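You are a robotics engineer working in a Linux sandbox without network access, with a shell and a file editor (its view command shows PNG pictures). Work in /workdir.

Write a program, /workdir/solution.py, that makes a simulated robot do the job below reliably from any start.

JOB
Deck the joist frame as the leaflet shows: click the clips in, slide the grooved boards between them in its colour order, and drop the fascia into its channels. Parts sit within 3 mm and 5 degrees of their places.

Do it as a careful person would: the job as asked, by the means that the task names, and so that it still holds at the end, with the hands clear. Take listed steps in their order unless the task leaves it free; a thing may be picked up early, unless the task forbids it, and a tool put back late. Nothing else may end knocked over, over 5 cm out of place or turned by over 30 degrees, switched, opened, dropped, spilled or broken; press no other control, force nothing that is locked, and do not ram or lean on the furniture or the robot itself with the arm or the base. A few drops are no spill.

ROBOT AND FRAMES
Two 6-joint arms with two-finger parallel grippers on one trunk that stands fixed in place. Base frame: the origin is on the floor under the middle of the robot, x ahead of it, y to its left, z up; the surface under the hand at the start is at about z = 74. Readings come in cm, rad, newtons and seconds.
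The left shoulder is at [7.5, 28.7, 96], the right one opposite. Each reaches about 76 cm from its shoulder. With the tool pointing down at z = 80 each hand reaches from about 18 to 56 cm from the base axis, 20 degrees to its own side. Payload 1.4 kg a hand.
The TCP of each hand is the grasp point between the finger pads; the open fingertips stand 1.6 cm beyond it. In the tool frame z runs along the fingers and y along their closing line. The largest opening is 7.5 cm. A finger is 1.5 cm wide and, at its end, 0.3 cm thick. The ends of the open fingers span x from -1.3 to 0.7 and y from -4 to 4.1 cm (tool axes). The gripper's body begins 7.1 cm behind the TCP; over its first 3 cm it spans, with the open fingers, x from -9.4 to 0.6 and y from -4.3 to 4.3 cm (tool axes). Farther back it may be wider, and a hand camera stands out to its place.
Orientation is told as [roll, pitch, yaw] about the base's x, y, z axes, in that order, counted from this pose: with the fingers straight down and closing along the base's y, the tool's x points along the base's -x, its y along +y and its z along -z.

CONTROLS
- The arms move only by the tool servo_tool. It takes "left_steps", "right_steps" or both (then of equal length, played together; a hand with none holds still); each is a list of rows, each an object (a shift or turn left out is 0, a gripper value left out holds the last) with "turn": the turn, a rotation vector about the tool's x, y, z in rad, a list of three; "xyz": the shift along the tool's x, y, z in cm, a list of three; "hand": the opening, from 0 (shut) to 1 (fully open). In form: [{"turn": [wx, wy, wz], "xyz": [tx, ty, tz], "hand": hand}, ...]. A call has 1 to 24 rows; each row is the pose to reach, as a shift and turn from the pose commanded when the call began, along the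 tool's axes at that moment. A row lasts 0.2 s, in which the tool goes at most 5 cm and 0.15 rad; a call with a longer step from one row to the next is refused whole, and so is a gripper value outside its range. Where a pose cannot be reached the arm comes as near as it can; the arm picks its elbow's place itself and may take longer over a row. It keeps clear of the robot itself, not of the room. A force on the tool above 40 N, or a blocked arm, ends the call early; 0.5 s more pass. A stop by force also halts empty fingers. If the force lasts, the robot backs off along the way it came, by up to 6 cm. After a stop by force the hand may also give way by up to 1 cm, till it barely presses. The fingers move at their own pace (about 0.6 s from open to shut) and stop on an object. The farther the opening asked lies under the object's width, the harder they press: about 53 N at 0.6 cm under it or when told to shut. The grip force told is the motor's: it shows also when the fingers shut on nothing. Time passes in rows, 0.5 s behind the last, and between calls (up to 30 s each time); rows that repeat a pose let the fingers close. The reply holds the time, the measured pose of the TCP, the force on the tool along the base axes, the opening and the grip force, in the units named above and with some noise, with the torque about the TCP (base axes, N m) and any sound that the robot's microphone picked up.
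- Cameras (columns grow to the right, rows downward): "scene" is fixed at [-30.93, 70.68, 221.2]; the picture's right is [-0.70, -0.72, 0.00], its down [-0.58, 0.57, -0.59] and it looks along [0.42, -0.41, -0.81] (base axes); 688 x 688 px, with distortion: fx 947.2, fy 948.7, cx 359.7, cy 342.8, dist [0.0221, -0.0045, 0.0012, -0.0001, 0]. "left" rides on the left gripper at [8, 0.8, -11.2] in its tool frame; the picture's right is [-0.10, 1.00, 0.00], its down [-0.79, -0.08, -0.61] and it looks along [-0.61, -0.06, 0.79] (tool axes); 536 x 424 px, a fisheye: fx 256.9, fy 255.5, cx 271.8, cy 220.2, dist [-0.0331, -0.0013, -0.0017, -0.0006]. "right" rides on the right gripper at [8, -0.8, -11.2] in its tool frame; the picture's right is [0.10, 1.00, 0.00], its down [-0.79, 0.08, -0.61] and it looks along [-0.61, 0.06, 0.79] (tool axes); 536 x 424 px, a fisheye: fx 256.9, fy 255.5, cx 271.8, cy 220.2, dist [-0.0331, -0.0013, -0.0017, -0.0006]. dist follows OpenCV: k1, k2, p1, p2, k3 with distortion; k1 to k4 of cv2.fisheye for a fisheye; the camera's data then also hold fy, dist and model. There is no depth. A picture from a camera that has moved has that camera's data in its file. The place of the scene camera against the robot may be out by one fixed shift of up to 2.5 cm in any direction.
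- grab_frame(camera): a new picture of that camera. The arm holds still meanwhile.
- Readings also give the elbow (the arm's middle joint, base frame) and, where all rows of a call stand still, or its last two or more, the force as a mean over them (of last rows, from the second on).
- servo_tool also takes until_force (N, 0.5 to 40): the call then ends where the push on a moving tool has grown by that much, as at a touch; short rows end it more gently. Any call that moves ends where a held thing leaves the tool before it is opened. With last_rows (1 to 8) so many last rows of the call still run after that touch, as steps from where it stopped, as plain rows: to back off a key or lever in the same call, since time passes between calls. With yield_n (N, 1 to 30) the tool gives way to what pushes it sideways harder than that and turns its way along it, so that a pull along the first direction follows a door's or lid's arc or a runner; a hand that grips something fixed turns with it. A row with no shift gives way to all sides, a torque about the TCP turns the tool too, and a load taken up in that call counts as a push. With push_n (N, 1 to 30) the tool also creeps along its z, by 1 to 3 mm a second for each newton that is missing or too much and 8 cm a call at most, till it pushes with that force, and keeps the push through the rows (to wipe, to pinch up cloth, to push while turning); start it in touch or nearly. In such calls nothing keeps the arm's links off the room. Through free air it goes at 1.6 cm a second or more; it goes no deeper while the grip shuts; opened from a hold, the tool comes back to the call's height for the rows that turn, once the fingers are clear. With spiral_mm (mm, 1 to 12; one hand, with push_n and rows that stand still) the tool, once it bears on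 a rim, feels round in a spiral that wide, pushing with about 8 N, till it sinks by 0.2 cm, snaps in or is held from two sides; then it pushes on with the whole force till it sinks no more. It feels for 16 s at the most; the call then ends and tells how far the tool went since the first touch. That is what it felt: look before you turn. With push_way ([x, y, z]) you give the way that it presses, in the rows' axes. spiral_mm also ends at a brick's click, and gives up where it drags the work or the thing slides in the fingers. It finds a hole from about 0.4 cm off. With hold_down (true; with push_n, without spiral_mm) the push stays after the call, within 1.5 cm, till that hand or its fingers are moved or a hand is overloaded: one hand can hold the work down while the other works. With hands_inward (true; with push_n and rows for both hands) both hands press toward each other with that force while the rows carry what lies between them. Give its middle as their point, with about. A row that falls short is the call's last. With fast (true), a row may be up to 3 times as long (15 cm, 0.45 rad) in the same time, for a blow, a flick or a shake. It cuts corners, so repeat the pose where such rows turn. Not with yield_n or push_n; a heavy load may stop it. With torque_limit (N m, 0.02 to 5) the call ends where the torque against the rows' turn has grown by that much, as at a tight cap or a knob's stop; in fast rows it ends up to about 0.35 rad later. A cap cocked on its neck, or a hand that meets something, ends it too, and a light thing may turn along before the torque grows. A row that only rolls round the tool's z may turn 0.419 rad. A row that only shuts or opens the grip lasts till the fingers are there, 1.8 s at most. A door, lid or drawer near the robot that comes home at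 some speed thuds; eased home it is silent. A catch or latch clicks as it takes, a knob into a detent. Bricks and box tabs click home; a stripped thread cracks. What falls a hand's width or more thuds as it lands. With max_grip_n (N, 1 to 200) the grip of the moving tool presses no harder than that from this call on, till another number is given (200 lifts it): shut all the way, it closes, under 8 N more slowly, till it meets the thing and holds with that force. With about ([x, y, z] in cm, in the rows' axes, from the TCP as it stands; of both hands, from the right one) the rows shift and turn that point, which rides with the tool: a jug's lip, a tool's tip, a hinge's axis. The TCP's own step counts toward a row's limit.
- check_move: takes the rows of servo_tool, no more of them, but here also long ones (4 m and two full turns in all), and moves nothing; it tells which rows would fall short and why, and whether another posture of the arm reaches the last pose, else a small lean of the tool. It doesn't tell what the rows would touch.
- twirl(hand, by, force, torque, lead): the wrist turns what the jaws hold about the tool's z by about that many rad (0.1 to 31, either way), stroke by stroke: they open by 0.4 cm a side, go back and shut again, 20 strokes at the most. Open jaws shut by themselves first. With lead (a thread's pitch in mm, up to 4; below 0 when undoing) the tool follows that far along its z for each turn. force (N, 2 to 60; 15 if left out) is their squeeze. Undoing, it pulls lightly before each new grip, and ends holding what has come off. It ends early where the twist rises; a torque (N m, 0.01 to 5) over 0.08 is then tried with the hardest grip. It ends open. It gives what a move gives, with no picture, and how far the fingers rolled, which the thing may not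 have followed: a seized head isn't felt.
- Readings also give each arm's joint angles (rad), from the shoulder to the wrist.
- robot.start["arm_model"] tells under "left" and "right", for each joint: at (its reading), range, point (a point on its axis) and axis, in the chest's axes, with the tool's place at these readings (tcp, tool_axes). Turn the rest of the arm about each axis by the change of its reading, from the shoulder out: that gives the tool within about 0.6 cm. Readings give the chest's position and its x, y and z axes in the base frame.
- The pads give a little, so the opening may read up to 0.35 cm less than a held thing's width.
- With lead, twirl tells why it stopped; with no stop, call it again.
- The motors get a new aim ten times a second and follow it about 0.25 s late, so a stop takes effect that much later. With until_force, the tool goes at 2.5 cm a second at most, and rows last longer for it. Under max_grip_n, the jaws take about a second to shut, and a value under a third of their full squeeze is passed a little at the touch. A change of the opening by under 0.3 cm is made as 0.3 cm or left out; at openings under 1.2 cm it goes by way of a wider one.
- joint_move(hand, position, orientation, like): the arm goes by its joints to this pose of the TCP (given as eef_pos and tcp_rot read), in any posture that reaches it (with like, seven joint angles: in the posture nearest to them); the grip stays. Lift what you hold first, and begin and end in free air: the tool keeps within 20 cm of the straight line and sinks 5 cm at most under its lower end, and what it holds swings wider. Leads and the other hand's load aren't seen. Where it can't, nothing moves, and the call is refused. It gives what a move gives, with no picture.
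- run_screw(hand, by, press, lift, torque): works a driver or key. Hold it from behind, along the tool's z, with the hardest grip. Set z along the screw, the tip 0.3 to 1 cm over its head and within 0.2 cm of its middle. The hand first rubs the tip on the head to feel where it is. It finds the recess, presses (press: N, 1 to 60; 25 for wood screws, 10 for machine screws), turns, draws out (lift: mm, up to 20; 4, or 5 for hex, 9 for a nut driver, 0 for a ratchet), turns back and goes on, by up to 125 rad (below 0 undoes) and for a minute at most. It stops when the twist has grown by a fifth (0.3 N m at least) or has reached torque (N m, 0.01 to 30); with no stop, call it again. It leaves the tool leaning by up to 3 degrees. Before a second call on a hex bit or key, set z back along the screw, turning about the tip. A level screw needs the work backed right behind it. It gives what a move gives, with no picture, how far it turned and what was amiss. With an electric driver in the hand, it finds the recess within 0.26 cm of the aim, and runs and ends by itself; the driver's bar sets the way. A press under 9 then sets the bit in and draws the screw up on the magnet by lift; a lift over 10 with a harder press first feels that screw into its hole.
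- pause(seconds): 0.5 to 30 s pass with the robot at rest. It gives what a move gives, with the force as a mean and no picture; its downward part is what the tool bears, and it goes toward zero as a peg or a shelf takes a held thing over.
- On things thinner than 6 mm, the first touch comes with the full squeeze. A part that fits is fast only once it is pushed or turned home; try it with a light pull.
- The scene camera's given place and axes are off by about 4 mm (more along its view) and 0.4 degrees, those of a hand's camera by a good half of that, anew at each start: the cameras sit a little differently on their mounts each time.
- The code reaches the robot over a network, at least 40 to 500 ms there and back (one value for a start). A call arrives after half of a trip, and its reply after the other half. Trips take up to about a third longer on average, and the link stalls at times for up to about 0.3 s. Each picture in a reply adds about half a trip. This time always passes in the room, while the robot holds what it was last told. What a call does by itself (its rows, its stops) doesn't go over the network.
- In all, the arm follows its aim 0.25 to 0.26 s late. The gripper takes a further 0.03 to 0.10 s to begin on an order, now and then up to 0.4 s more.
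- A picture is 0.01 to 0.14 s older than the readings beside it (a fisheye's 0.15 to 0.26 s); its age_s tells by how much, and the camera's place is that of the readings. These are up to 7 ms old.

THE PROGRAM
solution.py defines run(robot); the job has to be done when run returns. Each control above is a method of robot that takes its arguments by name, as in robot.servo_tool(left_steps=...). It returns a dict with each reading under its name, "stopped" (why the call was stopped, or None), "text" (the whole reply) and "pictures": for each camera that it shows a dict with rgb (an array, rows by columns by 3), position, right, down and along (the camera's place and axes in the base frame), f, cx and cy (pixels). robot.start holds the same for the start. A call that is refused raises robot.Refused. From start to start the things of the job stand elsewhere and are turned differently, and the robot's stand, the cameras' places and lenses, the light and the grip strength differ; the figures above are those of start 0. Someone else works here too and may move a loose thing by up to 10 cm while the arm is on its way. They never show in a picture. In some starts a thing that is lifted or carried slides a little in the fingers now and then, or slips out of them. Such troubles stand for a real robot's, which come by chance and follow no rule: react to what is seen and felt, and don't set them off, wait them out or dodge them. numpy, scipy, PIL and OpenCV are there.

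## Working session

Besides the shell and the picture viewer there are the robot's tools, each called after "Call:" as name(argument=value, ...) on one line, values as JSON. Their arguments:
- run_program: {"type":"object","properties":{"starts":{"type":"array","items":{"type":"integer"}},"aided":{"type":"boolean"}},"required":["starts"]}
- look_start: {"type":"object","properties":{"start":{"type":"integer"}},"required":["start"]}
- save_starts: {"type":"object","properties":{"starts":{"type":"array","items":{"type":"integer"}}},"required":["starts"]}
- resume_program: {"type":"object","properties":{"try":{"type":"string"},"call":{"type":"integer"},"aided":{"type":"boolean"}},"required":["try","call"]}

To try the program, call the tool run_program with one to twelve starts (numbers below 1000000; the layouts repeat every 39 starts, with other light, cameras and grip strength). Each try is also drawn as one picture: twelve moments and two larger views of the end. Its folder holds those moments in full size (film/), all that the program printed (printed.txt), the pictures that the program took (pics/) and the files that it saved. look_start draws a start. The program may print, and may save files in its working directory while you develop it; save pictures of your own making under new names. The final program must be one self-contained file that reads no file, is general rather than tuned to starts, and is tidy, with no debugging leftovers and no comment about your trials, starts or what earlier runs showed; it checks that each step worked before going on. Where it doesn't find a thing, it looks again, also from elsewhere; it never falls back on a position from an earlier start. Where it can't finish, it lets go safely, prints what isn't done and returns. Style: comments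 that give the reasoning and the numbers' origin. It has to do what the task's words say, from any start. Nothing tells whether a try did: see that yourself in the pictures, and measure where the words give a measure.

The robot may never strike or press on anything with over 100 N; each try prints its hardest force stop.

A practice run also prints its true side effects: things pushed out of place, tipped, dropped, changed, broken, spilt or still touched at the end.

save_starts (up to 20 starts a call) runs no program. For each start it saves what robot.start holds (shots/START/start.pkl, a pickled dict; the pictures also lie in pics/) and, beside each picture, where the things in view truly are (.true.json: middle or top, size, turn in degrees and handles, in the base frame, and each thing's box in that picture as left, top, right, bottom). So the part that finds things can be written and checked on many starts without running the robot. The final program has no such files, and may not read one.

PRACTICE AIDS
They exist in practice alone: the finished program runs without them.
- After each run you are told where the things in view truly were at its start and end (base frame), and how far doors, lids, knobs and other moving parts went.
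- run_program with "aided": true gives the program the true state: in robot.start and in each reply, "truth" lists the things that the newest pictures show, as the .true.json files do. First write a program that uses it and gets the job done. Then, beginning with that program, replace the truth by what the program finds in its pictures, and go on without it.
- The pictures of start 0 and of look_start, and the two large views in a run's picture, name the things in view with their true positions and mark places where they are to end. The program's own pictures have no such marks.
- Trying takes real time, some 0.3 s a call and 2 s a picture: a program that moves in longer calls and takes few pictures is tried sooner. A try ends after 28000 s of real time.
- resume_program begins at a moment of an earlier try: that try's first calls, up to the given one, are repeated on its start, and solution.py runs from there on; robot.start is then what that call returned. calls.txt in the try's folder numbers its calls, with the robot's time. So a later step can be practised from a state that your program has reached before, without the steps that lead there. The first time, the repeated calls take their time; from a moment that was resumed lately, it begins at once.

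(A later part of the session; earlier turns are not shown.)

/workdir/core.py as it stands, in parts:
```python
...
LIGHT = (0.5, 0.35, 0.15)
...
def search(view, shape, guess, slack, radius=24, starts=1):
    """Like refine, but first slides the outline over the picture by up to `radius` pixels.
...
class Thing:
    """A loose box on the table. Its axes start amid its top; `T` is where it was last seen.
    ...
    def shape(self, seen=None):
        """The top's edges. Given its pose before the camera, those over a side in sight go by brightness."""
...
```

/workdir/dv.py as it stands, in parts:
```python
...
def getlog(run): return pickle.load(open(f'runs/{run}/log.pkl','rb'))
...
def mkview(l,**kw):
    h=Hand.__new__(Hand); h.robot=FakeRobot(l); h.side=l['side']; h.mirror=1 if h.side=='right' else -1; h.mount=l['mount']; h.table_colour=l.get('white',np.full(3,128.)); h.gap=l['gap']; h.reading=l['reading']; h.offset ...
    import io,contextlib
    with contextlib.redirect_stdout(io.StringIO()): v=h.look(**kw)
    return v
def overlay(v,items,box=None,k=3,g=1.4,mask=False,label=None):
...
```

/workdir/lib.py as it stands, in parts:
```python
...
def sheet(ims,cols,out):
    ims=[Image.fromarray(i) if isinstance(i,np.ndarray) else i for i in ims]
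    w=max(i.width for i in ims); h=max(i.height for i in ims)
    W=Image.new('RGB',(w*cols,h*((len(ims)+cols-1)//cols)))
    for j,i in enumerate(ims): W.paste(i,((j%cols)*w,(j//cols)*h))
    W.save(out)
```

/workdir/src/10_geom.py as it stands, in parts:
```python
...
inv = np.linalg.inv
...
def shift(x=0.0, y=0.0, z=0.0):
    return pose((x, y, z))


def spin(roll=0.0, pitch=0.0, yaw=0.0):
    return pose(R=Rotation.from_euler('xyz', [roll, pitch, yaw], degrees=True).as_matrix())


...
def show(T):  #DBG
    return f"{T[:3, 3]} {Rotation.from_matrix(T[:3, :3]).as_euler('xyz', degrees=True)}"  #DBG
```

```bash
cd /workdir && cat src/75_boards.py src/80_fascia.py src/85_job.py src/89_dev.py last.sh dv.py w1.py; ls runs
```

```text
# ---------------------------------------------------------------------------
# Boards
# ---------------------------------------------------------------------------

LANES = (6.4, 0.0, -6.4)
NOSE = shift(BOARD[0] / 2, 0, -BOARD[2])  # amid the lower edge of a board's leading end
# Where a board's nose is (frame x): before the near joist, before the far one, and well between the far clips.
NOSE_NEAR, NOSE_FAR, NOSE_FED = -7.3, 2.0, 5.2
# Held 7 cm behind its middle, it gets that far while the fingers are still short of the other boards.
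BOARD_GRASPS = [(abs(lean - 22) / 10, grasp(7, 2.0, lean)) for lean in range(0, 50, 5)]
# Nearer its middle a board is easier to get at, but it must then be put down and taken anew.
SPARE_GRASPS = [(2, grasp(behind, 2.0, lean)) for behind in (3.5, 0) for lean in (0, 15, 30, 45)]
CLIP_NOSES = (-JOIST_X - 1.3, JOIST_X - 1.3)
# Forward and sideways, row by row. The arm gives about 1 cm for 3 N, so a nose that is held up bears
# on the clips lightly enough to slide while it is swept twice across the 6 mm in which they catch it.
WRIGGLE = [(0.05 * row, 0.8 * np.sin(row * np.pi / 4)) for row in range(1, 17)] + [(1.2, 0), (1.6, 0), (1.7, 0)]
PUSH_GAP = 3.4  # both fingers bear on the board's end, between its grooves


def pushing(lean):
    """Tool pose, from the top edge of a board's tail, at which the fingers touch it with their tips 1.7 cm deep."""
    tool = tool_at((0, 0, -1.7), lean) @ inv(FINGERTIP)
    knuckle, root = apply(tool, FINGER_OUTLINES[1][0][1:] * np.array([1, 0, 1]))
    return shift(-max(knuckle[0], np.interp(0, (knuckle[2], root[2]), (knuckle[0], root[0])))) @ tool


class Decker:
    """Feeds a board into its lane and pushes it against the back stop."""

    def __init__(self, room, board, lane):
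        self.room, self.board, self.lane = room, board, lane
        self.porter = Porter(room, board, BOARD_GRASPS + SPARE_GRASPS)

    def place(self, nose, above=0.0, rise=0.0):
        """The board with its nose here, rising towards it by this angle."""
        return self.room.frame @ shift(nose, self.lane, above) @ spin(pitch=-rise) @ inv(NOSE)

    def feeding_ways(self):
        among = [(hand, k) for hand in self.room.hands for k in range(len(BOARD_GRASPS))]
        return self.porter.ways([self.place(NOSE_NEAR), self.place(NOSE_FED)], among, (0,), ['frame'])

    def nose(self):
        """The held board's nose: along the lane, off its middle and over the joists."""
        T = inv(self.room.frame @ shift(y=self.lane)) @ self.porter.place() @ NOSE
        print('  nose', show(T))  #DBG
        return T[:3, 3]

    def pivoted(self, T, R):
        """A command turned by R (frame axes) about the lane's middle on the near joist."""
        pivot = self.room.frame @ shift(-JOIST_X - 1, self.lane)
        return pivot @ R @ inv(pivot) @ T

    def enter_near(self):
        """The joist stands 6 mm proud of the clips: up to their wings, down onto that ledge, and wriggle in."""
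        porter, hand = self.porter, self.porter.hand
        for _ in range(4):
            for _ in range(3):
                hand.settle(porter.tool(self.place(NOSE_NEAR, 0.6)), 0.15, 2, 0.15, 0.012, porter.held @ NOSE)
                porter.watch()
                if np.all(np.abs(self.nose() - (NOSE_NEAR, 0, 0.6)) < (0.3, 0.2, 0.25)):
                    break
            touch, back = CLIP_NOSES[0] + 0.15 - self.nose()[0], hand.aim
            down = self.nose()[2] + 0.6
            aims = [porter.shifted(touch * part) for part in (0.5, 0.9, 1)] + [porter.shifted(touch, 0, -down * part) for part in (0.4, 0.8)]
            hand.send(aims + [porter.shifted(touch + x, y, -down) for x, y in WRIGGLE])
            if self.nose()[0] > CLIP_NOSES[0] + 1.1:
                return
            hand.follow([porter.shifted(-1.6), back], pace=1)
        raise Setback(f'the {self.board.name} does not enter the near clips')

    def enter_far(self):
        """The same at the far joist. The near clips guide the board now, so its nose is raised and lowered by turning it."""
        porter, hand = self.porter, self.porter.hand
        for rise in (2.2, 3.2, 1.5, 4):
            hand.follow([porter.shifted(NOSE_FAR - self.nose()[0])], pace=1.5)
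            for _ in range(3):
                porter.watch()
                if self.nose()[2] > 1.2:
                    raise Setback(f'the {self.board.name} rides on top of the wings')
                miss = pose(R=(spin(pitch=-rise) @ inv(porter.place()) @ self.room.frame)[:3, :3])
                print('  miss', show(miss))  #DBG
                if norm(rotvec(miss)[1:]) < 0.015:
                    break
                hand.follow([self.pivoted(hand.aim, miss)], pace=0.3)
            touch, back = CLIP_NOSES[1] + 0.15 - self.nose()[0], hand.aim
            aims = [porter.shifted(touch * part) for part in (0.4, 0.8, 1)]
            hand.send(aims + [self.pivoted(porter.shifted(touch + x), spin(0, (rise + 1) * min(1, x / 0.5), 2 * y)) for x, y in WRIGGLE])
            if self.nose()[0] > CLIP_NOSES[1] + 1.1:
                return
            hand.follow([back], pace=0.8)
        raise Setback(f'the {self.board.name} does not enter the far clips')

    def feed(self):
        room, porter = self.room, self.porter
        porter.fetch(self.feeding_ways())
        hand, hover = porter.hand, self.place(NOSE_NEAR - 2, 3)
        porter.carry(hover)
        porter.post_watcher([hover, self.place(NOSE_FED)])
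        porter.watch([WIDE])
        try:
            self.enter_near()
            self.enter_far()
        except Setback:
            if hand.load:
                hand.follow([porter.shifted(NOSE_NEAR - 3 - self.nose()[0])], pace=1.5)
            raise
        room.laid[self.lane] = STOP_X - self.nose()[0]
        room.loose.remove(self.board)
        hand.grip(BOARD[1] + 0.6)
        hand.follow([porter.shifted(-2, 0, 4)], pace=1.5)

    def sight_laid(self):
        """Measure how far the board in the lane is from home."""
        room, slack = self.room, (0.06, 0.06, 0.2, 0.2, 0.3)
        T = self.porter.watcher.measure(self.place(STOP_X - room.laid[self.lane]), [(0.4, *slack), (2, *slack)], self.lane)
        if T is None:
            raise Setback(f'the {self.board.name} does not show in its lane')
        print('  laid', show(inv(room.frame) @ T))  #DBG
        room.laid[self.lane] = STOP_X - (inv(room.frame) @ T @ NOSE)[0, 3]

    def push_home(self):
        room, hand = self.room, self.porter.hand

        def tool(short, above=0.0):
            return self.place(STOP_X - BOARD[0] - short, above) @ shift(BOARD[0] / 2) @ pushing(lean)

        # At a lean of 40 degrees the fingers' front edges stand upright; the more lean, the less they press down.
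        for lean in range(35, -1, -5):
            poses = [tool(room.laid[self.lane] + 1.2, 4), tool(room.laid[self.lane] + 1.2), tool(-1.5)]
            if all(hand.reaches(T) and room.clearance(hand, T, PUSH_GAP, ['frame']) > 0.8 for T in poses):
                break
        room.go(hand, poses[0], PUSH_GAP, height=0)
        self.sight_laid()
        # A command 1.5 cm beyond the stop presses with 5 N or more.
        for beyond in (1.5, 3, 5):
            hand.settle(tool(room.laid[self.lane] + 1.0), 0.3, 2, 0.3)
            hand.slide((tool(-beyond) - hand.pose)[:3, 3], pace=0.8)
            room.laid[self.lane] = max(0.0, (inv(room.frame) @ (tool(0) - hand.pose))[0, 3])
            hand.move(tool(room.laid[self.lane] + 1.0), tool(room.laid[self.lane] + 2, 4), pace=3, rest=2)
            self.sight_laid()
            if room.laid[self.lane] < 0.15:
                return
        raise Setback(f'the {self.board.name} stops short of the back stop')

    def lay(self):
        if self.lane not in self.room.laid:
            self.room.review()
            Facer(self.room).clear_strip()
            self.feed()
        else:
            self.room.withdraw()
            self.porter.watcher.return_to_post()
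        self.push_home()


# ---------------------------------------------------------------------------
# Fascia
# ---------------------------------------------------------------------------

# At home it stands on the table, with 1.7 mm of play across and 2.4 mm along it. The channels end 1 cm under the rails' top.
FASCIA_X, CHANNEL_TOP = -9.4, -1.0
# Held by its top 2 cm, it gets 1.7 cm into the channels before the far finger would meet the boards.
FASCIA_GRASPS = [(abs(lean - 15) / 10 + behind / 3, grasp(behind, 2.0, lean)) for behind in (0, 3) for lean in range(0, 50, 5)]
FOOT = shift(z=-7.5)  # amid its underside
RELEASE = -2.7


class Facer:
    """Lowers the fascia into its channels and lets it drop the last 2 cm."""

    def __init__(self, room):
        self.room, self.fascia, self.flip = room, room.fascia, 0
        self.porter = Porter(room, room.fascia, FASCIA_GRASPS)

    def place(self, x=0.0, y=0.0, foot=-FRAME_HEIGHT):
        """The fascia this far from home, with its foot at this height."""
        return self.room.frame @ shift(FASCIA_X + x, y, foot) @ spin(yaw=90 + self.flip) @ inv(FOOT)

    def fitting_ways(self):
        return self.porter.ways([self.place(foot=RELEASE), self.place(-1, 0, 4)], but=['frame'])

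    def misses(self, T, place):
        """How far the fascia's two lower corners at T are from those at `place`, at most, along the frame's axes."""
        ends = [(s * self.fascia.size[0] / 2, 0, 0) for s in (-1, 1)]
        miss = (apply(T @ FOOT, ends) - apply(place @ FOOT, ends)) @ self.room.frame[:3, :3]
        print('  fascia', show(inv(self.room.frame) @ T @ FOOT @ spin(yaw=-90 - self.flip)), 'miss', miss.ravel())  #DBG
        return np.abs(miss).max(0)

    def foot(self):
        return (inv(self.room.frame) @ self.porter.place() @ FOOT)[:3, 3] - (FASCIA_X, 0, 0)

    def clear_strip(self):
        """The boards are fed in from the front, where the fascia may be standing."""
        self.room.find(self.fascia)
        if distance_to_box(apply(self.fascia.T, self.fascia.shape().points), self.room.frame, FEED_STRIP).min() < 2:
            try:
                self.porter.relocate(self.fitting_ways(), [FEED_STRIP])
            finally:
                self.porter.unload()

    def line_up(self):
        """Bring the foot between the rails' top and the channels', 3 mm before its place; tells whether it got there.

        The arm swallows 7 mm of any turn from going up to going down, so the last steps all go down.
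        """
        porter, hand, high = self.porter, self.porter.hand, self.place(-0.4, 0, 2.0)
        for _ in range(3):
            hand.settle(porter.tool(high), 0.15, 2, 0.6, 0.006, porter.held @ FOOT)
            porter.watch()
            if np.all(self.misses(porter.place(), self.place(-0.4, 0, self.foot()[2])) < (0.2, 0.25, 0.15)):
                break
        for foot in (0.7, -0.3, -0.3):
            hand.follow([porter.shifted(*((-0.3, 0, foot) - self.foot()))], pace=0.5)
            porter.watch()
            if self.foot()[2] < -0.05:
                break
        return np.all(self.misses(porter.place(), self.place(-0.3, 0, -0.5)) < (0.3, 0.3, 0.55))

    def enter(self):
        """Lean it lightly on the rails' ends, which guide it one way, and rock it the other while it sinks."""
        porter, hand = self.porter, self.porter.hand
        for _ in range(5):
            if self.line_up():
                x, y, z = -self.foot() + (0.35, 0, CHANNEL_TOP - 1.1)
                hand.send([porter.shifted(x * min(1, row / 3), y + 0.55 * np.sin(max(0, row - 4) * np.pi / 4), z * row / 24)
                           for row in range(1, 25)])
                porter.watch()
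                if np.all(self.misses(porter.place(), self.place(foot=RELEASE)) < (0.4, 0.4, CHANNEL_TOP - RELEASE - 0.3)):
                    return hand.follow([porter.shifted(-0.2, 0, RELEASE - self.foot()[2])], pace=0.4)
            hand.follow([porter.shifted(-0.3, 0, 0.6), porter.shifted(-0.5, 0, 3.0 - self.foot()[2])], pace=1)
            porter.watch()
        raise Setback('the fascia does not enter its channels')

    def fit(self):
        room, porter = self.room, self.porter
        room.review()
        self.flip = porter.fetch(self.fitting_ways())
        hand, hover = porter.hand, self.place(-1.5, 0, 4)
        porter.carry(hover)
        porter.post_watcher([hover, self.place(foot=RELEASE)])
        porter.watch([(1.2, 0.5, 0.6, 1.5, 2.5, 1.5)])
        self.enter()
        hand.grip(self.fascia.size[1] + 0.8)
        hand.slide(5 * UP, pace=1.5)
        T = porter.watcher.measure(self.place(), [(0.1, 0.1, 0.2, 0.5, 0.5, 0.3), (0.1, 0.1, 1.2, 0.5, 3, 0.3)])
        if T is None or self.misses(T, self.place()).max() > 0.3:
            raise Setback('the fascia is not home')


# ---------------------------------------------------------------------------
# The job
# ---------------------------------------------------------------------------

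def persist(room, step, porter=None, tries=4):
    """Try a step several times, with empty hands after each setback; tells whether it worked."""
    for _ in range(tries):
        try:
            step()
            return True
        except (Setback, room.left.robot.Refused) as setback:
            print(f'Setback: {setback}.')
            print('!', room.left.reply['time_s'], room.right.reply['time_s'], setback)  #DBG
            if porter:
                porter.unload()
    return False


def work(room):
    deckers = [Decker(room, board, lane) for board, lane in zip((room.grey, room.beige, room.red), LANES)]
    facer = Facer(room)
    steps = [('finding the frame', room.survey, None), ('the clips', Clipper(room).fill, None)]
    steps += [(f'the {decker.board.name}', decker.lay, decker.porter) for decker in deckers]
    steps += [('the fascia', facer.fit, facer.porter)]
    while steps and persist(room, *steps[0][1:]):
        mark(room, steps[0][0])  #DBG
        steps.pop(0)
    room.withdraw()
    print('Not done: ' + ', '.join(step[0] for step in steps) + '.' if steps else 'The deck is done.')
    print('!', [step[0] for step in steps])  #DBG


import glob, io, os, sys, time, traceback  #DBG
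class Counter:  #DBG
    def __init__(s, robot): s.robot, s.n, s.start, s.t, s.marks, s.truth = robot, 0, robot.start, 0, [], None  #DBG
    def __getattr__(s, name):  #DBG
        if name == 'Refused': return s.robot.Refused  #DBG
        def call(**k):  #DBG
            s.n += 1; r = getattr(s.robot, name)(**k); s.last = name; s.t = r.get('time_s', s.t); s.truth = r.get('truth', s.truth); return r  #DBG
        return call  #DBG
class Pk(pickle.Pickler):  #DBG
    def persistent_id(s, o): return 'robot' if isinstance(o, Counter) else ('cls:' + o.__name__ if isinstance(o, type) and globals().get(o.__name__) is o and o.__name__ not in ('Rotation',) else None)  #DBG
def mark(room, label=''):  #DBG
    c = room.left.robot  #DBG
    if c.last != 'servo_tool': return  #DBG
    for h in room.hands: h.reply = {k: v for k, v in h.reply.items() if k != 'pictures'}  #DBG
    Pk(open(f'ck_{c.t:.1f}.pkl', 'wb')).dump((c.n, room)); print(f'MARK {label} call {c.n} t {c.t}')  #DBG
def load_room(path, c):  #DBG
    class U(pickle.Unpickler):  #DBG
        def persistent_load(s, p): return c if p == 'robot' else globals()[p[4:]]  #DBG
    return U(open(path, 'rb')).load()  #DBG
def dev_room(robot):  #DBG
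    c = Counter(robot); t = robot.start['time_s']  #DBG
    if t == 0: return Room(c)  #DBG
    start = os.getcwd().split('_start')[-1]  #DBG
    c.n, room = load_room(sorted(glob.glob(f'/workdir/runs/*_start{start}/ck_{t:.1f}.pkl'))[-1], c)  #DBG
    class Fresh: start = pickle.load(open('/workdir/shots/4/start.pkl', 'rb'))  #DBG
    fresh = Room(Fresh)  #DBG
    for a, b in [(room, fresh)] + list(zip(room.hands, fresh.hands)) + list(zip(room.loose, fresh.loose)):  #DBG
        for k, v in vars(b).items(): vars(a).setdefault(k, v)  #DBG
    for h in room.hands: h.note(robot.start)  #DBG
    return room  #DBG
def dev_run(robot, job):  #DBG
    out = sys.stdout; sys.stdout = open('trace.txt', 'w', buffering=1); t0 = time.time()  #DBG
    try: job(dev_room(robot))  #DBG
    except Exception: traceback.print_exc(file=sys.stdout); print(traceback.format_exc()[-600:], file=out)  #DBG
    finally:  #DBG
        sys.stdout = out; pickle.dump(LOG, open('log.pkl', 'wb'))  #DBG
        print(''.join(l for l in open('trace.txt') if l.startswith('!')), f'{len(LOG)} pics {time.time() - t0:.0f}s')  #DBG
#!/bin/bash
# trace of run dir prefix $1 (newest by default), cut to $2 columns
d=$(ls -d /workdir/runs/${1}* | tail -1); cut -c1-${2:-190} $d/trace.txt
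from core import *
from PIL import Image
from lib import sheet
def getlog(run): return pickle.load(open(f'runs/{run}/log.pkl','rb'))
class FakeRobot:
    def __init__(s,l): s.l=l
    def grab_frame(s,camera): return {'pictures':{camera:s.l['picture']}}
def mkview(l,**kw):
    h=Hand.__new__(Hand); h.robot=FakeRobot(l); h.side=l['side']; h.mirror=1 if h.side=='right' else -1; h.mount=l['mount']; h.table_colour=l.get('white',np.full(3,128.)); h.gap=l['gap']; h.reading=l['reading']; h.offset=np.zeros(3); h.twist=np.eye(3); h.reply={'time_s':0}; h.given_mount=inv(l['reading'])@camera_pose(l['picture'])
    import io,contextlib
    with contextlib.redirect_stdout(io.StringIO()): v=h.look(**kw)
    return v
def overlay(v,items,box=None,k=3,g=1.4,mask=False,label=None):
    im=(255*(v.rgb/255.)**(1/g)).astype(np.uint8)
    if mask: im[v.free==0]=(im[v.free==0]*.6+np.array([0,0,100])*.4).astype(np.uint8)
    im=cv2.resize(im,None,fx=k,fy=k,interpolation=cv2.INTER_CUBIC)
    for shape,T in items:
        px,n,seen=shape.outline(v,T)
        for (u,w),s in zip(px,seen):
            if abs(u)<2000 and abs(w)<2000: cv2.circle(im,(int((u+.5)*k),int((w+.5)*k)),1,(0,255,255) if s else (255,0,0),-1)
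    if box is not None: im=im[int(box[1]*k):int(box[3]*k),int(box[0]*k):int(box[2]*k)]
    im=np.ascontiguousarray(im[::-1,::-1])
    if label is not None: cv2.putText(im,str(label),(5,20),0,.6,(0,0,255),2)
    return im
from dv import *
import sys
def wv(run,idx,cols=2,k=1.6,box=(20,0,516,400),out='v/a.png'):
    L=getlog(run); ims=[]
    for i in idx:
        l=L[i]; v=mkview(l); items=[]
        if 'blocks' in l:
            v.blocks=l['blocks']; items=[(box_outline(l['size'],l['held']),l['held'])]
        ims.append(overlay(v,items,box,k,label=i))
    sheet(ims,cols,out)
if __name__=='__main__': wv(sys.argv[1],[int(a) for a in sys.argv[2:]])
004_start4
005_start4
006_start4
007_start4
008_start4
009_start4
010_start4
011_start4
012_start4
013_start4
014_start4
015_start4
016_start4
017_start4
018_start4
019_start10
019_start3
020_start11
020_start3
```

```bash
cd /workdir && ./last.sh 020_start3 170 | grep -v "^   [lr] t=" | head -120; ls runs/020_start3 runs/020_start3/pics | head -60
```

```text
   pic 0 left
calib left 1.0 72 [  7.89   0.79 -11.33] [-37.7    0.26  95.81]
   pic 1 left
spot frame 0.9631901840490797 326
   pic 2 right
calib right 1.0 72 [  8.17  -0.66 -11.58] [-37.64  -0.11  84.4 ]
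   pic 3 right
spot frame 0.99079754601227 326
frame [43.34  5.22 79.  ] [ 0.    0.   -0.13]
table [117.96 115.25 102.84] 0.5180627681192143
table [181.47 171.56 147.56] 0.44548599486664436
   fascia 0.99/163 like 0.76
   fascia 0.92/153 like 0.77
   fascia 0.88/164 like 0.75
   fascia 0.90/140 like 0.76
spotted fascia [ 23.73 -22.73  81.5 ] [  0.     0.   -80.24]
   clip holder 0.99/143 like 0.96
   clip holder 0.43/136 like 0.96
   clip holder 0.69/110 like 0.96
   clip holder 0.51/136 like 0.96
spotted clip holder [ 36.1  -18.67  76.  ] [0.   0.   4.02]
   red board 1.00/62 like 0.97
   red board 0.51/83 like 0.96
   red board 0.68/73 like 0.96
   red board 0.16/92 like 0.89
   beige board 1.00/134 like 0.99
   beige board 1.00/134 like 0.99
   beige board 1.00/134 like 0.99
   beige board 0.66/119 like 0.99
spotted beige board [51.92 38.56 76.5 ] [ 0.    0.   -3.15]
   grey board 0.94/134 like 0.99
   grey board 0.95/134 like 0.99
   grey board 0.94/134 like 0.99
   grey board 0.53/134 like 0.99
spotted grey board [47.05 27.84 76.5 ] [0.   0.   8.23]
   pic 4 left
   pic 5 right
   frame 0.96/326 offset [-0.01  0.09  0.32] twist [-0.56 -2.55  2.32]
   frame 1.00/326 offset [ 0.02 -0.1  -0.37] twist [-3.82  2.3  -0.9 ]
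   review fascia [0.98]
   review red board []
   review clip holder [0.99]
   review beige board [1. 1.]
   review grey board [0.95 0.74]
   red board 1.00/63 like 0.97
   red board 0.52/82 like 0.98
   red board 0.42/88 like 0.94
   red board 0.19/90 like 0.87
   red board 0.51/110 like 0.02
   red board 0.56/110 like 0.03
   red board 0.35/93 like 0.02
FETCH fascia right 3 (0.0, 0) (0.0, 0)
   pic 6 right
   frame 0.00/0 offset [ 0.02 -0.1  -0.37] twist [-3.82  2.3  -0.9 ]
   fascia 0.99/89 like 0.86
   at [ 23.23 -23.39  81.5 ] [  0.     0.   -81.53] twist [-3.82  2.3  -0.9 ]
   pic 7 right
   frame 0.00/0 offset [ 0.02 -0.1  -0.37] twist [-3.82  2.3  -0.9 ]
   fascia 0.65/168 like 0.75
   at [ 23.81 -26.9   81.5 ] [  0.     0.   -81.46] twist [-3.82  2.3  -0.9 ]
   pic 8 right
   frame 0.00/0 offset [ 0.02 -0.1  -0.37] twist [-3.82  2.3  -0.9 ]
   fascia 0.51/164 like 0.71
Setback: the fascia is not where it was.
! 2.6 20.0 the fascia is not where it was
   pic 9 left
   pic 10 right
   frame 0.96/326 offset [0.01 0.14 0.28] twist [-0.62 -2.51  2.31]
   frame 1.00/326 offset [-0.05 -0.03 -0.5 ] twist [-3.58  2.44 -1.17]
   review fascia []
   review red board []
   review clip holder [1.]
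   review beige board [1. 1.]
   review grey board [0.96 0.72]
   fascia 0.54/164 like 0.99
   fascia 0.54/164 like 0.99
   fascia 0.49/164 like 0.99
   fascia 0.49/164 like 0.99
   red board 1.00/63 like 0.96
   red board 0.51/83 like 0.94
   red board 0.20/93 like 0.86
   red board 1.00/63 like 0.96
   fascia 0.99/162 like 0.88
   fascia 0.92/154 like 0.88
   fascia 0.85/164 like 0.88
   fascia 0.90/144 like 0.88
spotted fascia [ 23.76 -22.75  81.5 ] [  0.     0.   -80.06]
   red board 0.64/134 like 0.02
   red board 0.59/134 like 0.02
   red board 0.66/134 like 0.02
FETCH fascia right 3 (0.0, 0) (0.0, 0)
   pic 11 right
   frame 0.00/0 offset [-0.05 -0.03 -0.5 ] twist [-3.58  2.44 -1.17]
   fascia 0.97/89 like 0.79
   at [ 23.17 -23.45  81.5 ] [  0.     0.   -81.81] twist [-3.58  2.44 -1.17]
   pic 12 right
   frame 0.00/0 offset [-0.05 -0.03 -0.5 ] twist [-3.58  2.44 -1.17]
   fascia 0.81/122 like 0.71
   at [ 23.43 -24.92  81.5 ] [  0.     0.   -81.81] twist [-3.58  2.44 -1.17]
   pic 13 right
   frame 0.00/0 offset [-0.05 -0.03 -0.5 ] twist [-3.58  2.44 -1.17]
   fascia 0.77/122 like 0.65
   at [ 23.74 -26.23  81.5 ] [  0.     0.   -81.71] twist [-3.58  2.44 -1.17]
  grasp off [ 0.01  0.02 -0.1 ] [-0.21  0.41 -0.14]
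Setback: what the right hand held has slipped out.
! 2.6 43.7 what the right hand held has slipped out
   pic 14 left
   pic 15 right
   frame 0.98/326 offset [-0.05  0.15  0.24] twist [-0.63 -2.62  2.36]
   frame 1.00/326 offset [-0.04 -0.09 -0.46] twist [-3.57  2.52 -1.27]
   review fascia []
   review red board []
   review clip holder [1.]
   review beige board [1. 1.]
   review grey board [0.92 0.71]
   fascia 0.55/164 like 0.99
   fascia 0.53/164 like 0.99
   fascia 0.49/164 like 0.99
   fascia 0.48/164 like 0.99
   red board 0.43/87 like 0.89
runs/020_start3:
calls.txt
film
film.png
log.pkl
pics
printed.txt
solution.py
trace.txt

runs/020_start3/pics:
000_left.json
000_left.png
000_right.json
000_right.png
000_scene.json
000_scene.png
003_left.json
003_left.png
004_left.json
004_left.png
005_right.json
005_right.png
007_right.json
007_right.png
008_left.json
008_left.png
009_right.json
009_right.png
012_right.json
012_right.png
016_right.json
016_right.png
019_right.json
019_right.png
023_left.json
023_left.png
024_right.json
024_right.png
027_right.json
027_right.png
031_right.json
031_right.png
034_right.json
034_right.png
043_left.json
043_left.png
044_right.json
044_right.png
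047_right.json
047_right.png
050_right.json
050_right.png
052_right.json
052_right.png
056_left.json
056_left.png
057_right.json
057_right.png
060_right.json
```

```bash
cd /workdir && ./last.sh 020_start11 170 | grep -v "^   [lr] t=" | head -120
```

```text
   pic 0 left
calib left 1.0 72 [  7.97   0.96 -10.79] [-37.58   0.07  95.64]
   pic 1 left
spot frame 0.9838187702265372 309
   pic 2 right
calib right 1.0 72 [  7.83  -0.72 -10.83] [-37.63  -0.05  84.32]
   pic 3 right
spot frame 0.9965753424657534 292
frame [58.3  -4.85 79.  ] [ 0.    0.   -0.11]
table [157.91 148.99 130.35] 0.5592004513581043
table [163.03 150.2  129.82] 0.5360590573537762
   fascia 1.00/164 like 0.84
   fascia 0.85/164 like 0.84
   fascia 0.85/164 like 0.84
   fascia 0.79/164 like 0.83
spotted fascia [ 38.64 -31.9   81.5 ] [  0.     0.   -66.47]
   clip holder 1.00/128 like 0.96
   clip holder 0.74/98 like 0.95
   clip holder 0.54/136 like 0.93
   clip holder 0.68/97 like 0.95
spotted clip holder [ 54.23 -35.03  76.  ] [0.  0.  1.4]
   red board 0.97/132 like 0.99
   red board 0.71/134 like 0.98
   red board 0.71/122 like 0.99
   red board 0.63/134 like 0.98
spotted red board [40.43 16.96 76.5 ] [  0.     0.   -68.72]
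   beige board 1.00/134 like 0.99
   beige board 1.00/134 like 0.99
   beige board 1.00/134 like 0.99
   beige board 0.55/134 like 0.98
spotted beige board [62.09 28.26 76.5 ] [ 0.    0.   13.09]
   grey board 0.99/134 like 0.97
   grey board 0.99/134 like 0.97
   grey board 1.00/134 like 0.97
   grey board 0.89/134 like 0.97
spotted grey board [63.24 19.15 76.5 ] [0.   0.   1.06]
   pic 4 left
   pic 5 right
   frame 0.98/309 offset [-0.02 -0.31  0.53] twist [-1.33 -4.44 -2.27]
   frame 1.00/292 offset [0.03 0.27 0.29] twist [ 1.61 -2.33  0.32]
   review fascia [1.]
   review red board [0.96 0.97]
   review clip holder [0.95 1.  ]
   review beige board [1.   0.98]
   review grey board [0.99 0.83]
FETCH fascia right 4 (0.5, 0) (np.float64(1.1842518579027523), 0)
   pic 6 right
   frame 0.68/28 offset [0.03 0.27 0.29] twist [ 1.61 -2.33  0.32]
   fascia 0.66/168 like 0.91
   at [ 40.21 -36.14  81.5 ] [  0.     0.   -66.43] twist [ 1.61 -2.33  0.32]
   pic 7 right
   frame 0.00/0 offset [0.03 0.27 0.29] twist [ 1.61 -2.33  0.32]
   fascia 0.67/95 like 0.79
   at [ 41.35 -38.71  81.5 ] [  0.     0.   -66.37] twist [ 1.61 -2.33  0.32]
   pic 8 right
   frame 0.00/0 offset [0.03 0.27 0.29] twist [ 1.61 -2.33  0.32]
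   fascia 0.67/86 like 0.72
   at [ 41.33 -38.69  81.5 ] [  0.    0.  -66.5] twist [ 1.61 -2.33  0.32]
  grasp off [0.16 0.21 0.22] [ 0.05 -0.55 -0.11]
POST 0.171 apart 4.8 [-14.  15.  21.] lean 35 yaw 0
   pic 9 left
   frame 0.99/124 offset [-0.07 -0.73  0.8 ] twist [-2.01 -2.29 -1.92]
   watch 0.57/172 off [ 1.79 -0.04 -0.47] [-2.42  4.54 -2.73]
Setback: the fascia does not show in the fingers.
! 42.3 36.8 the fascia does not show in the fingers
  put [ 0.12 -0.26 -0.02] [-0.06 -0.28  0.17]
   pic 10 left
   pic 11 right
   frame 0.98/304 offset [ 0.02 -0.29  0.49] twist [-1.41 -4.28 -2.26]
   frame 1.00/284 offset [0.07 0.29 0.26] twist [ 1.67 -2.26  0.32]
   review fascia [0.77 0.67]
   review red board [0.98 0.98]
   review clip holder [0.72 0.98]
   review beige board [0.99 0.99]
   review grey board [1.   0.84]
FETCH fascia right 4 (0.5, 0) (np.float64(1.1521333153951205), 0)
   pic 12 right
   frame 1.00/241 offset [-0.03  0.29  0.19] twist [ 1.63 -1.38 -0.25]
   fascia 0.61/120 like 0.72
   at [43.4  -5.86 81.5 ] [ 0.    0.   89.69] twist [ 1.63 -1.38 -0.25]
   pic 13 right
   frame 1.00/211 offset [-0.11  0.28  0.22] twist [ 1.77 -1.19 -0.06]
   fascia 0.49/198 like 0.38
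Setback: the fascia is not where it was.
! 59.3 76.2 the fascia is not where it was
   pic 14 left
   pic 15 right
   frame 0.98/304 offset [ 0.   -0.28  0.43] twist [-1.44 -4.29 -2.23]
   frame 1.00/288 offset [0.04 0.38 0.26] twist [ 1.58 -2.23  0.49]
   review fascia []
   review red board [0.98 0.97]
   review clip holder [0.69 0.98]
   review beige board [1.   0.99]
   review grey board [1.   0.83]
   fascia 0.53/164 like 0.98
   fascia 0.52/164 like 0.98
   fascia 0.55/164 like 0.99
   fascia 0.52/164 like 0.99
   pic 16 right
   frame 1.00/285 offset [0.07 0.37 0.25] twist [ 1.6  -2.3   0.47]
   pic 17 right
   frame 1.00/107 offset [ 0.47  0.27 -0.23] twist [ 1.83 -2.39 -0.02]
   pic 18 right
   frame 0.99/293 offset [-0.29  0.64  0.35] twist [ 1.88 -1.01 -0.05]
   pic 19 right
   frame 0.98/326 offset [-0.04  0.08  0.35] twist [ 0.59 -2.73  0.35]
   pic 20 right
   frame 1.00/233 offset [-0.21  0.8   0.11] twist [ 1.95 -1.16 -0.44]
   pic 21 left
   frame 0.99/300 offset [ 0.08 -0.19  0.48] twist [-1.46 -4.3  -1.98]
   fascia 0.55/164 like 0.98
   fascia 0.52/164 like 0.98
   fascia 0.54/164 like 0.98
   fascia 0.50/164 like 0.98
   pic 22 left
   frame 0.98/86 offset [ 0.66 -0.58 -0.51] twist [-2.64 -4.41 -1.56]
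   fascia 0.51/164 like 0.77
   fascia 0.74/117 like 0.99
   fascia 0.50/164 like 0.79
   fascia 0.51/161 like 0.77
```

```bash
cd /workdir && grep -n -B3 "^   at \|not where it was" runs/01[6-9]*/trace.txt runs/020*/trace.txt runs/014*/trace.txt runs/013*/trace.txt | grep -A1 "fascia" | grep -v "^--" | cut -c1-170 | head -60; for r in runs/01[2-9]* runs/020*; do echo $r; awk '/^   pic /{p=$2} /^   fascia .* like/{if(prev ~ /frame|pic/) printf "%s ", p} {prev=$0}' $r/trace.txt; echo; done
```

```text
runs/019_start10/trace.txt-51-   fascia 0.70/105 like 0.77
runs/019_start10/trace.txt:52:   at [ 34.95 -22.67  81.5 ] [ 0.    0.   93.09] twist [ 1.28 -0.43  2.69]
runs/019_start10/trace.txt-59-   fascia 0.83/115 like 0.77
runs/019_start10/trace.txt:60:   at [ 34.95 -22.58  81.5 ] [ 0.    0.   93.46] twist [ 1.57 -0.31  2.96]
runs/020_start11/trace.txt-52-   fascia 0.66/168 like 0.91
runs/020_start11/trace.txt:53:   at [ 40.21 -36.14  81.5 ] [  0.     0.   -66.43] twist [ 1.61 -2.33  0.32]
runs/020_start11/trace.txt-58-   fascia 0.67/95 like 0.79
runs/020_start11/trace.txt:59:   at [ 41.35 -38.71  81.5 ] [  0.     0.   -66.37] twist [ 1.61 -2.33  0.32]
runs/020_start11/trace.txt-63-   fascia 0.67/86 like 0.72
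runs/020_start11/trace.txt:64:   at [ 41.33 -38.69  81.5 ] [  0.    0.  -66.5] twist [ 1.61 -2.33  0.32]
runs/020_start11/trace.txt-102-   fascia 0.61/120 like 0.72
runs/020_start11/trace.txt:103:   at [43.4  -5.86 81.5 ] [ 0.    0.   89.69] twist [ 1.63 -1.38 -0.25]
runs/020_start11/trace.txt-108-   fascia 0.49/198 like 0.38
runs/020_start11/trace.txt:109:Setback: the fascia is not where it was.
runs/020_start11/trace.txt:110:! 59.3 76.2 the fascia is not where it was
runs/020_start3/trace.txt-58-   fascia 0.99/89 like 0.86
runs/020_start3/trace.txt:59:   at [ 23.23 -23.39  81.5 ] [  0.     0.   -81.53] twist [-3.82  2.3  -0.9 ]
runs/020_start3/trace.txt-65-   fascia 0.65/168 like 0.75
runs/020_start3/trace.txt:66:   at [ 23.81 -26.9   81.5 ] [  0.     0.   -81.46] twist [-3.82  2.3  -0.9 ]
runs/020_start3/trace.txt-70-   fascia 0.51/164 like 0.71
runs/020_start3/trace.txt:71:Setback: the fascia is not where it was.
runs/020_start3/trace.txt:72:! 2.6 20.0 the fascia is not where it was
runs/020_start3/trace.txt-104-   fascia 0.97/89 like 0.79
runs/020_start3/trace.txt:105:   at [ 23.17 -23.45  81.5 ] [  0.     0.   -81.81] twist [-3.58  2.44 -1.17]
runs/020_start3/trace.txt-111-   fascia 0.81/122 like 0.71
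runs/020_start3/trace.txt:112:   at [ 23.43 -24.92  81.5 ] [  0.     0.   -81.81] twist [-3.58  2.44 -1.17]
runs/020_start3/trace.txt-116-   fascia 0.77/122 like 0.65
runs/020_start3/trace.txt:117:   at [ 23.74 -26.23  81.5 ] [  0.     0.   -81.71] twist [-3.58  2.44 -1.17]
runs/020_start3/trace.txt-155-   fascia 0.97/89 like 0.81
runs/020_start3/trace.txt:156:   at [ 22.61 -23.64  81.5 ] [  0.     0.   -80.95] twist [-3.57  2.52 -1.27]
runs/020_start3/trace.txt-161-   fascia 0.86/124 like 0.60
runs/020_start3/trace.txt:162:   at [ 22.9 -25.3  81.5] [  0.     0.   -80.76] twist [-3.57  2.52 -1.27]
runs/020_start3/trace.txt-166-   fascia 0.54/198 like 0.73
runs/020_start3/trace.txt:167:Setback: the fascia is not where it was.
runs/020_start3/trace.txt:168:! 2.6 61.5 the fascia is not where it was
runs/020_start3/trace.txt-212-   fascia 0.74/152 like 0.77
runs/020_start3/trace.txt:213:   at [ 23.11 -26.01  81.5 ] [  0.     0.   -79.65] twist [-4.3   2.37 -0.02]
runs/020_start3/trace.txt-217-   fascia 0.58/168 like 0.69
runs/020_start3/trace.txt:218:Setback: the fascia is not where it was.
runs/020_start3/trace.txt:219:! 2.6 81.3 the fascia is not where it was
runs/014_start4/trace.txt-8-   fascia 0.80/113 like 0.90
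runs/014_start4/trace.txt:9:   at [27.41 -7.74 81.5 ] [ 0.   0.  90.3] twist [ 0.65 -2.01 -0.09]
runs/014_start4/trace.txt-14-   fascia 0.82/117 like 0.84
runs/014_start4/trace.txt:15:   at [27.34 -7.61 81.5 ] [ 0.    0.   90.08] twist [ 0.57 -2.03 -0.32]
runs/013_start4/trace.txt-7-   fascia 0.80/156 like 0.67
runs/013_start4/trace.txt:8:   at [27.08 -3.4  81.5 ] [-0.    0.   91.69] twist [ 6.62 -1.35 -0.05]
runs/013_start4/trace.txt-16-   fascia 0.80/143 like 0.84
runs/013_start4/trace.txt:17:   at [27.3  -2.52 81.5 ] [ 0.    0.   91.45] twist [ 8.32 -1.69 -0.05]
runs/013_start4/trace.txt-21-   fascia 0.82/119 like 0.94
runs/013_start4/trace.txt:22:   at [27.55 -7.09 81.5 ] [ 0.   -0.   90.97] twist [ 4.1  -2.24  0.05]
runs/012_start4

runs/013_start4
0 1 2 
runs/014_start4
1 2 
runs/015_start4

runs/016_start4

runs/017_start4

runs/018_start4

runs/019_start10
5 6 
runs/019_start3

runs/020_start11
6 7 8 12 13 21 22 23 24 25 33 34 35 36 37 
runs/020_start3
6 7 8 11 12 13 16 17 18 21 22 23 24 
```

```bash
cd /workdir && cat > f1.py <<'EOF'
from dv import *
cases=[('013_start4',0,(27.4,-7.7,90.2)),('013_start4',1,(27.4,-7.7,90.2)),('013_start4',2,(27.4,-7.7,90.2)),('014_start4',1,(27.4,-7.7,90.2)),('014_start4',2,(27.4,-7.7,90.2)),
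('019_start10',5,(34.95,-22.6,93.2)),('019_start10',6,(34.95,-22.6,93.2))]+[('020_start11',i,(38.64,-31.9,-66.47)) for i in (6,7,8)]+[('020_start3',i,(23.73,-22.73,-80.24)) for i in (6,7,8,11,12,13)]
th=Thing('fascia', (25.6, 1.6, 7.5), LIGHT, (0.55, 0.0, 0.0))
ims=[]
for run,i,(x,y,yaw) in cases:
    l=getlog(run)[i]; v=mkview(l); cam=l['pose']@l['mount']
    T=shift(x,y,81.5)@spin(yaw=yaw); g=inv(cam)@T
    for starts in (1,8):
        fit=search(v,th.shape(g),g,(0.6,1,0.4,2,1.5,3),starts=starts)
        if fit.share>0.9: break
    print(run,i,f'{fit.share:.2f}/{fit.count}',show(inv(g)@fit.T), (inv(T)@l['pose'])[:3,3])
    ims.append(overlay(v,[(th.shape(g),fit.T)],(120,0,420,424),1.2,label=f'{run[:3]} {i}'))
sheet(ims[:8]+ims[8:],4,'v/a.png')
EOF
python f1.py
```

```text
013_start4 0 0.87/135 [-0.97  0.    0.68] [0.38 0.45 0.6 ] [ 0.48 -0.28  5.67]
013_start4 1 0.82/123 [1.22 0.01 0.09] [ 0.03 -4.42  0.28] [4.56 0.18 2.7 ]
013_start4 2 0.88/117 [ 0.83 -0.07  0.9 ] [ 0.17 -5.34  0.68] [5.23 0.09 2.72]
014_start4 1 0.86/135 [-0.59 -0.13  0.11] [ 0.04  0.29 -0.34] [ 0.69 -0.2   5.34]
014_start4 2 0.84/141 [-0.37  0.03  0.21] [-0.34  0.08  0.12] [ 0.07 -0.01  2.7 ]
019_start10 5 0.94/140 [ 0.81  0.11 -1.71] [-2.08  0.77  0.48] [-0.14 -0.27  5.64]
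019_start10 6 0.97/153 [ 1.9   0.21 -1.06] [-2.57 -1.18 -0.2 ] [-0.26 -0.    2.94]
020_start11 6 0.99/148 [ 1.68 -0.23 -0.62] [-1.    2.13  0.01] [-0.02 -0.12  5.71]
020_start11 7 0.68/121 [ 1.15 -0.22 -0.27] [-0.21  2.43  0.04] [ 4.56 -0.27  2.73]
020_start11 8 0.62/103 [ 0.86 -0.22 -0.19] [ 0.25  2.83 -0.15] [ 7.33 -0.19  2.65]
020_start3 6 0.98/147 [ 0.86 -0.6  -0.83] [-0.8   2.91 -1.31] [ 0.27 -0.02  5.84]
020_start3 7 0.85/147 [ 1.15 -0.55 -0.66] [-1.38  3.1  -1.28] [ 0.74 -0.45  2.65]
020_start3 8 0.65/125 [ 0.68 -0.19 -0.33] [-0.93  2.29 -1.1 ] [ 4.22 -0.64  2.9 ]
020_start3 11 0.93/147 [ 0.84 -0.67 -1.01] [-1.07  3.51 -1.59] [0.21 0.03 5.79]
020_start3 12 0.81/142 [ 0.44 -0.55 -0.65] [-0.53  2.13 -1.71] [ 0.84 -0.71  2.69]
020_start3 13 0.86/138 [ 1.13 -0.45 -0.71] [-0.24  3.36 -1.64] [ 2.24 -0.7   2.77]
```

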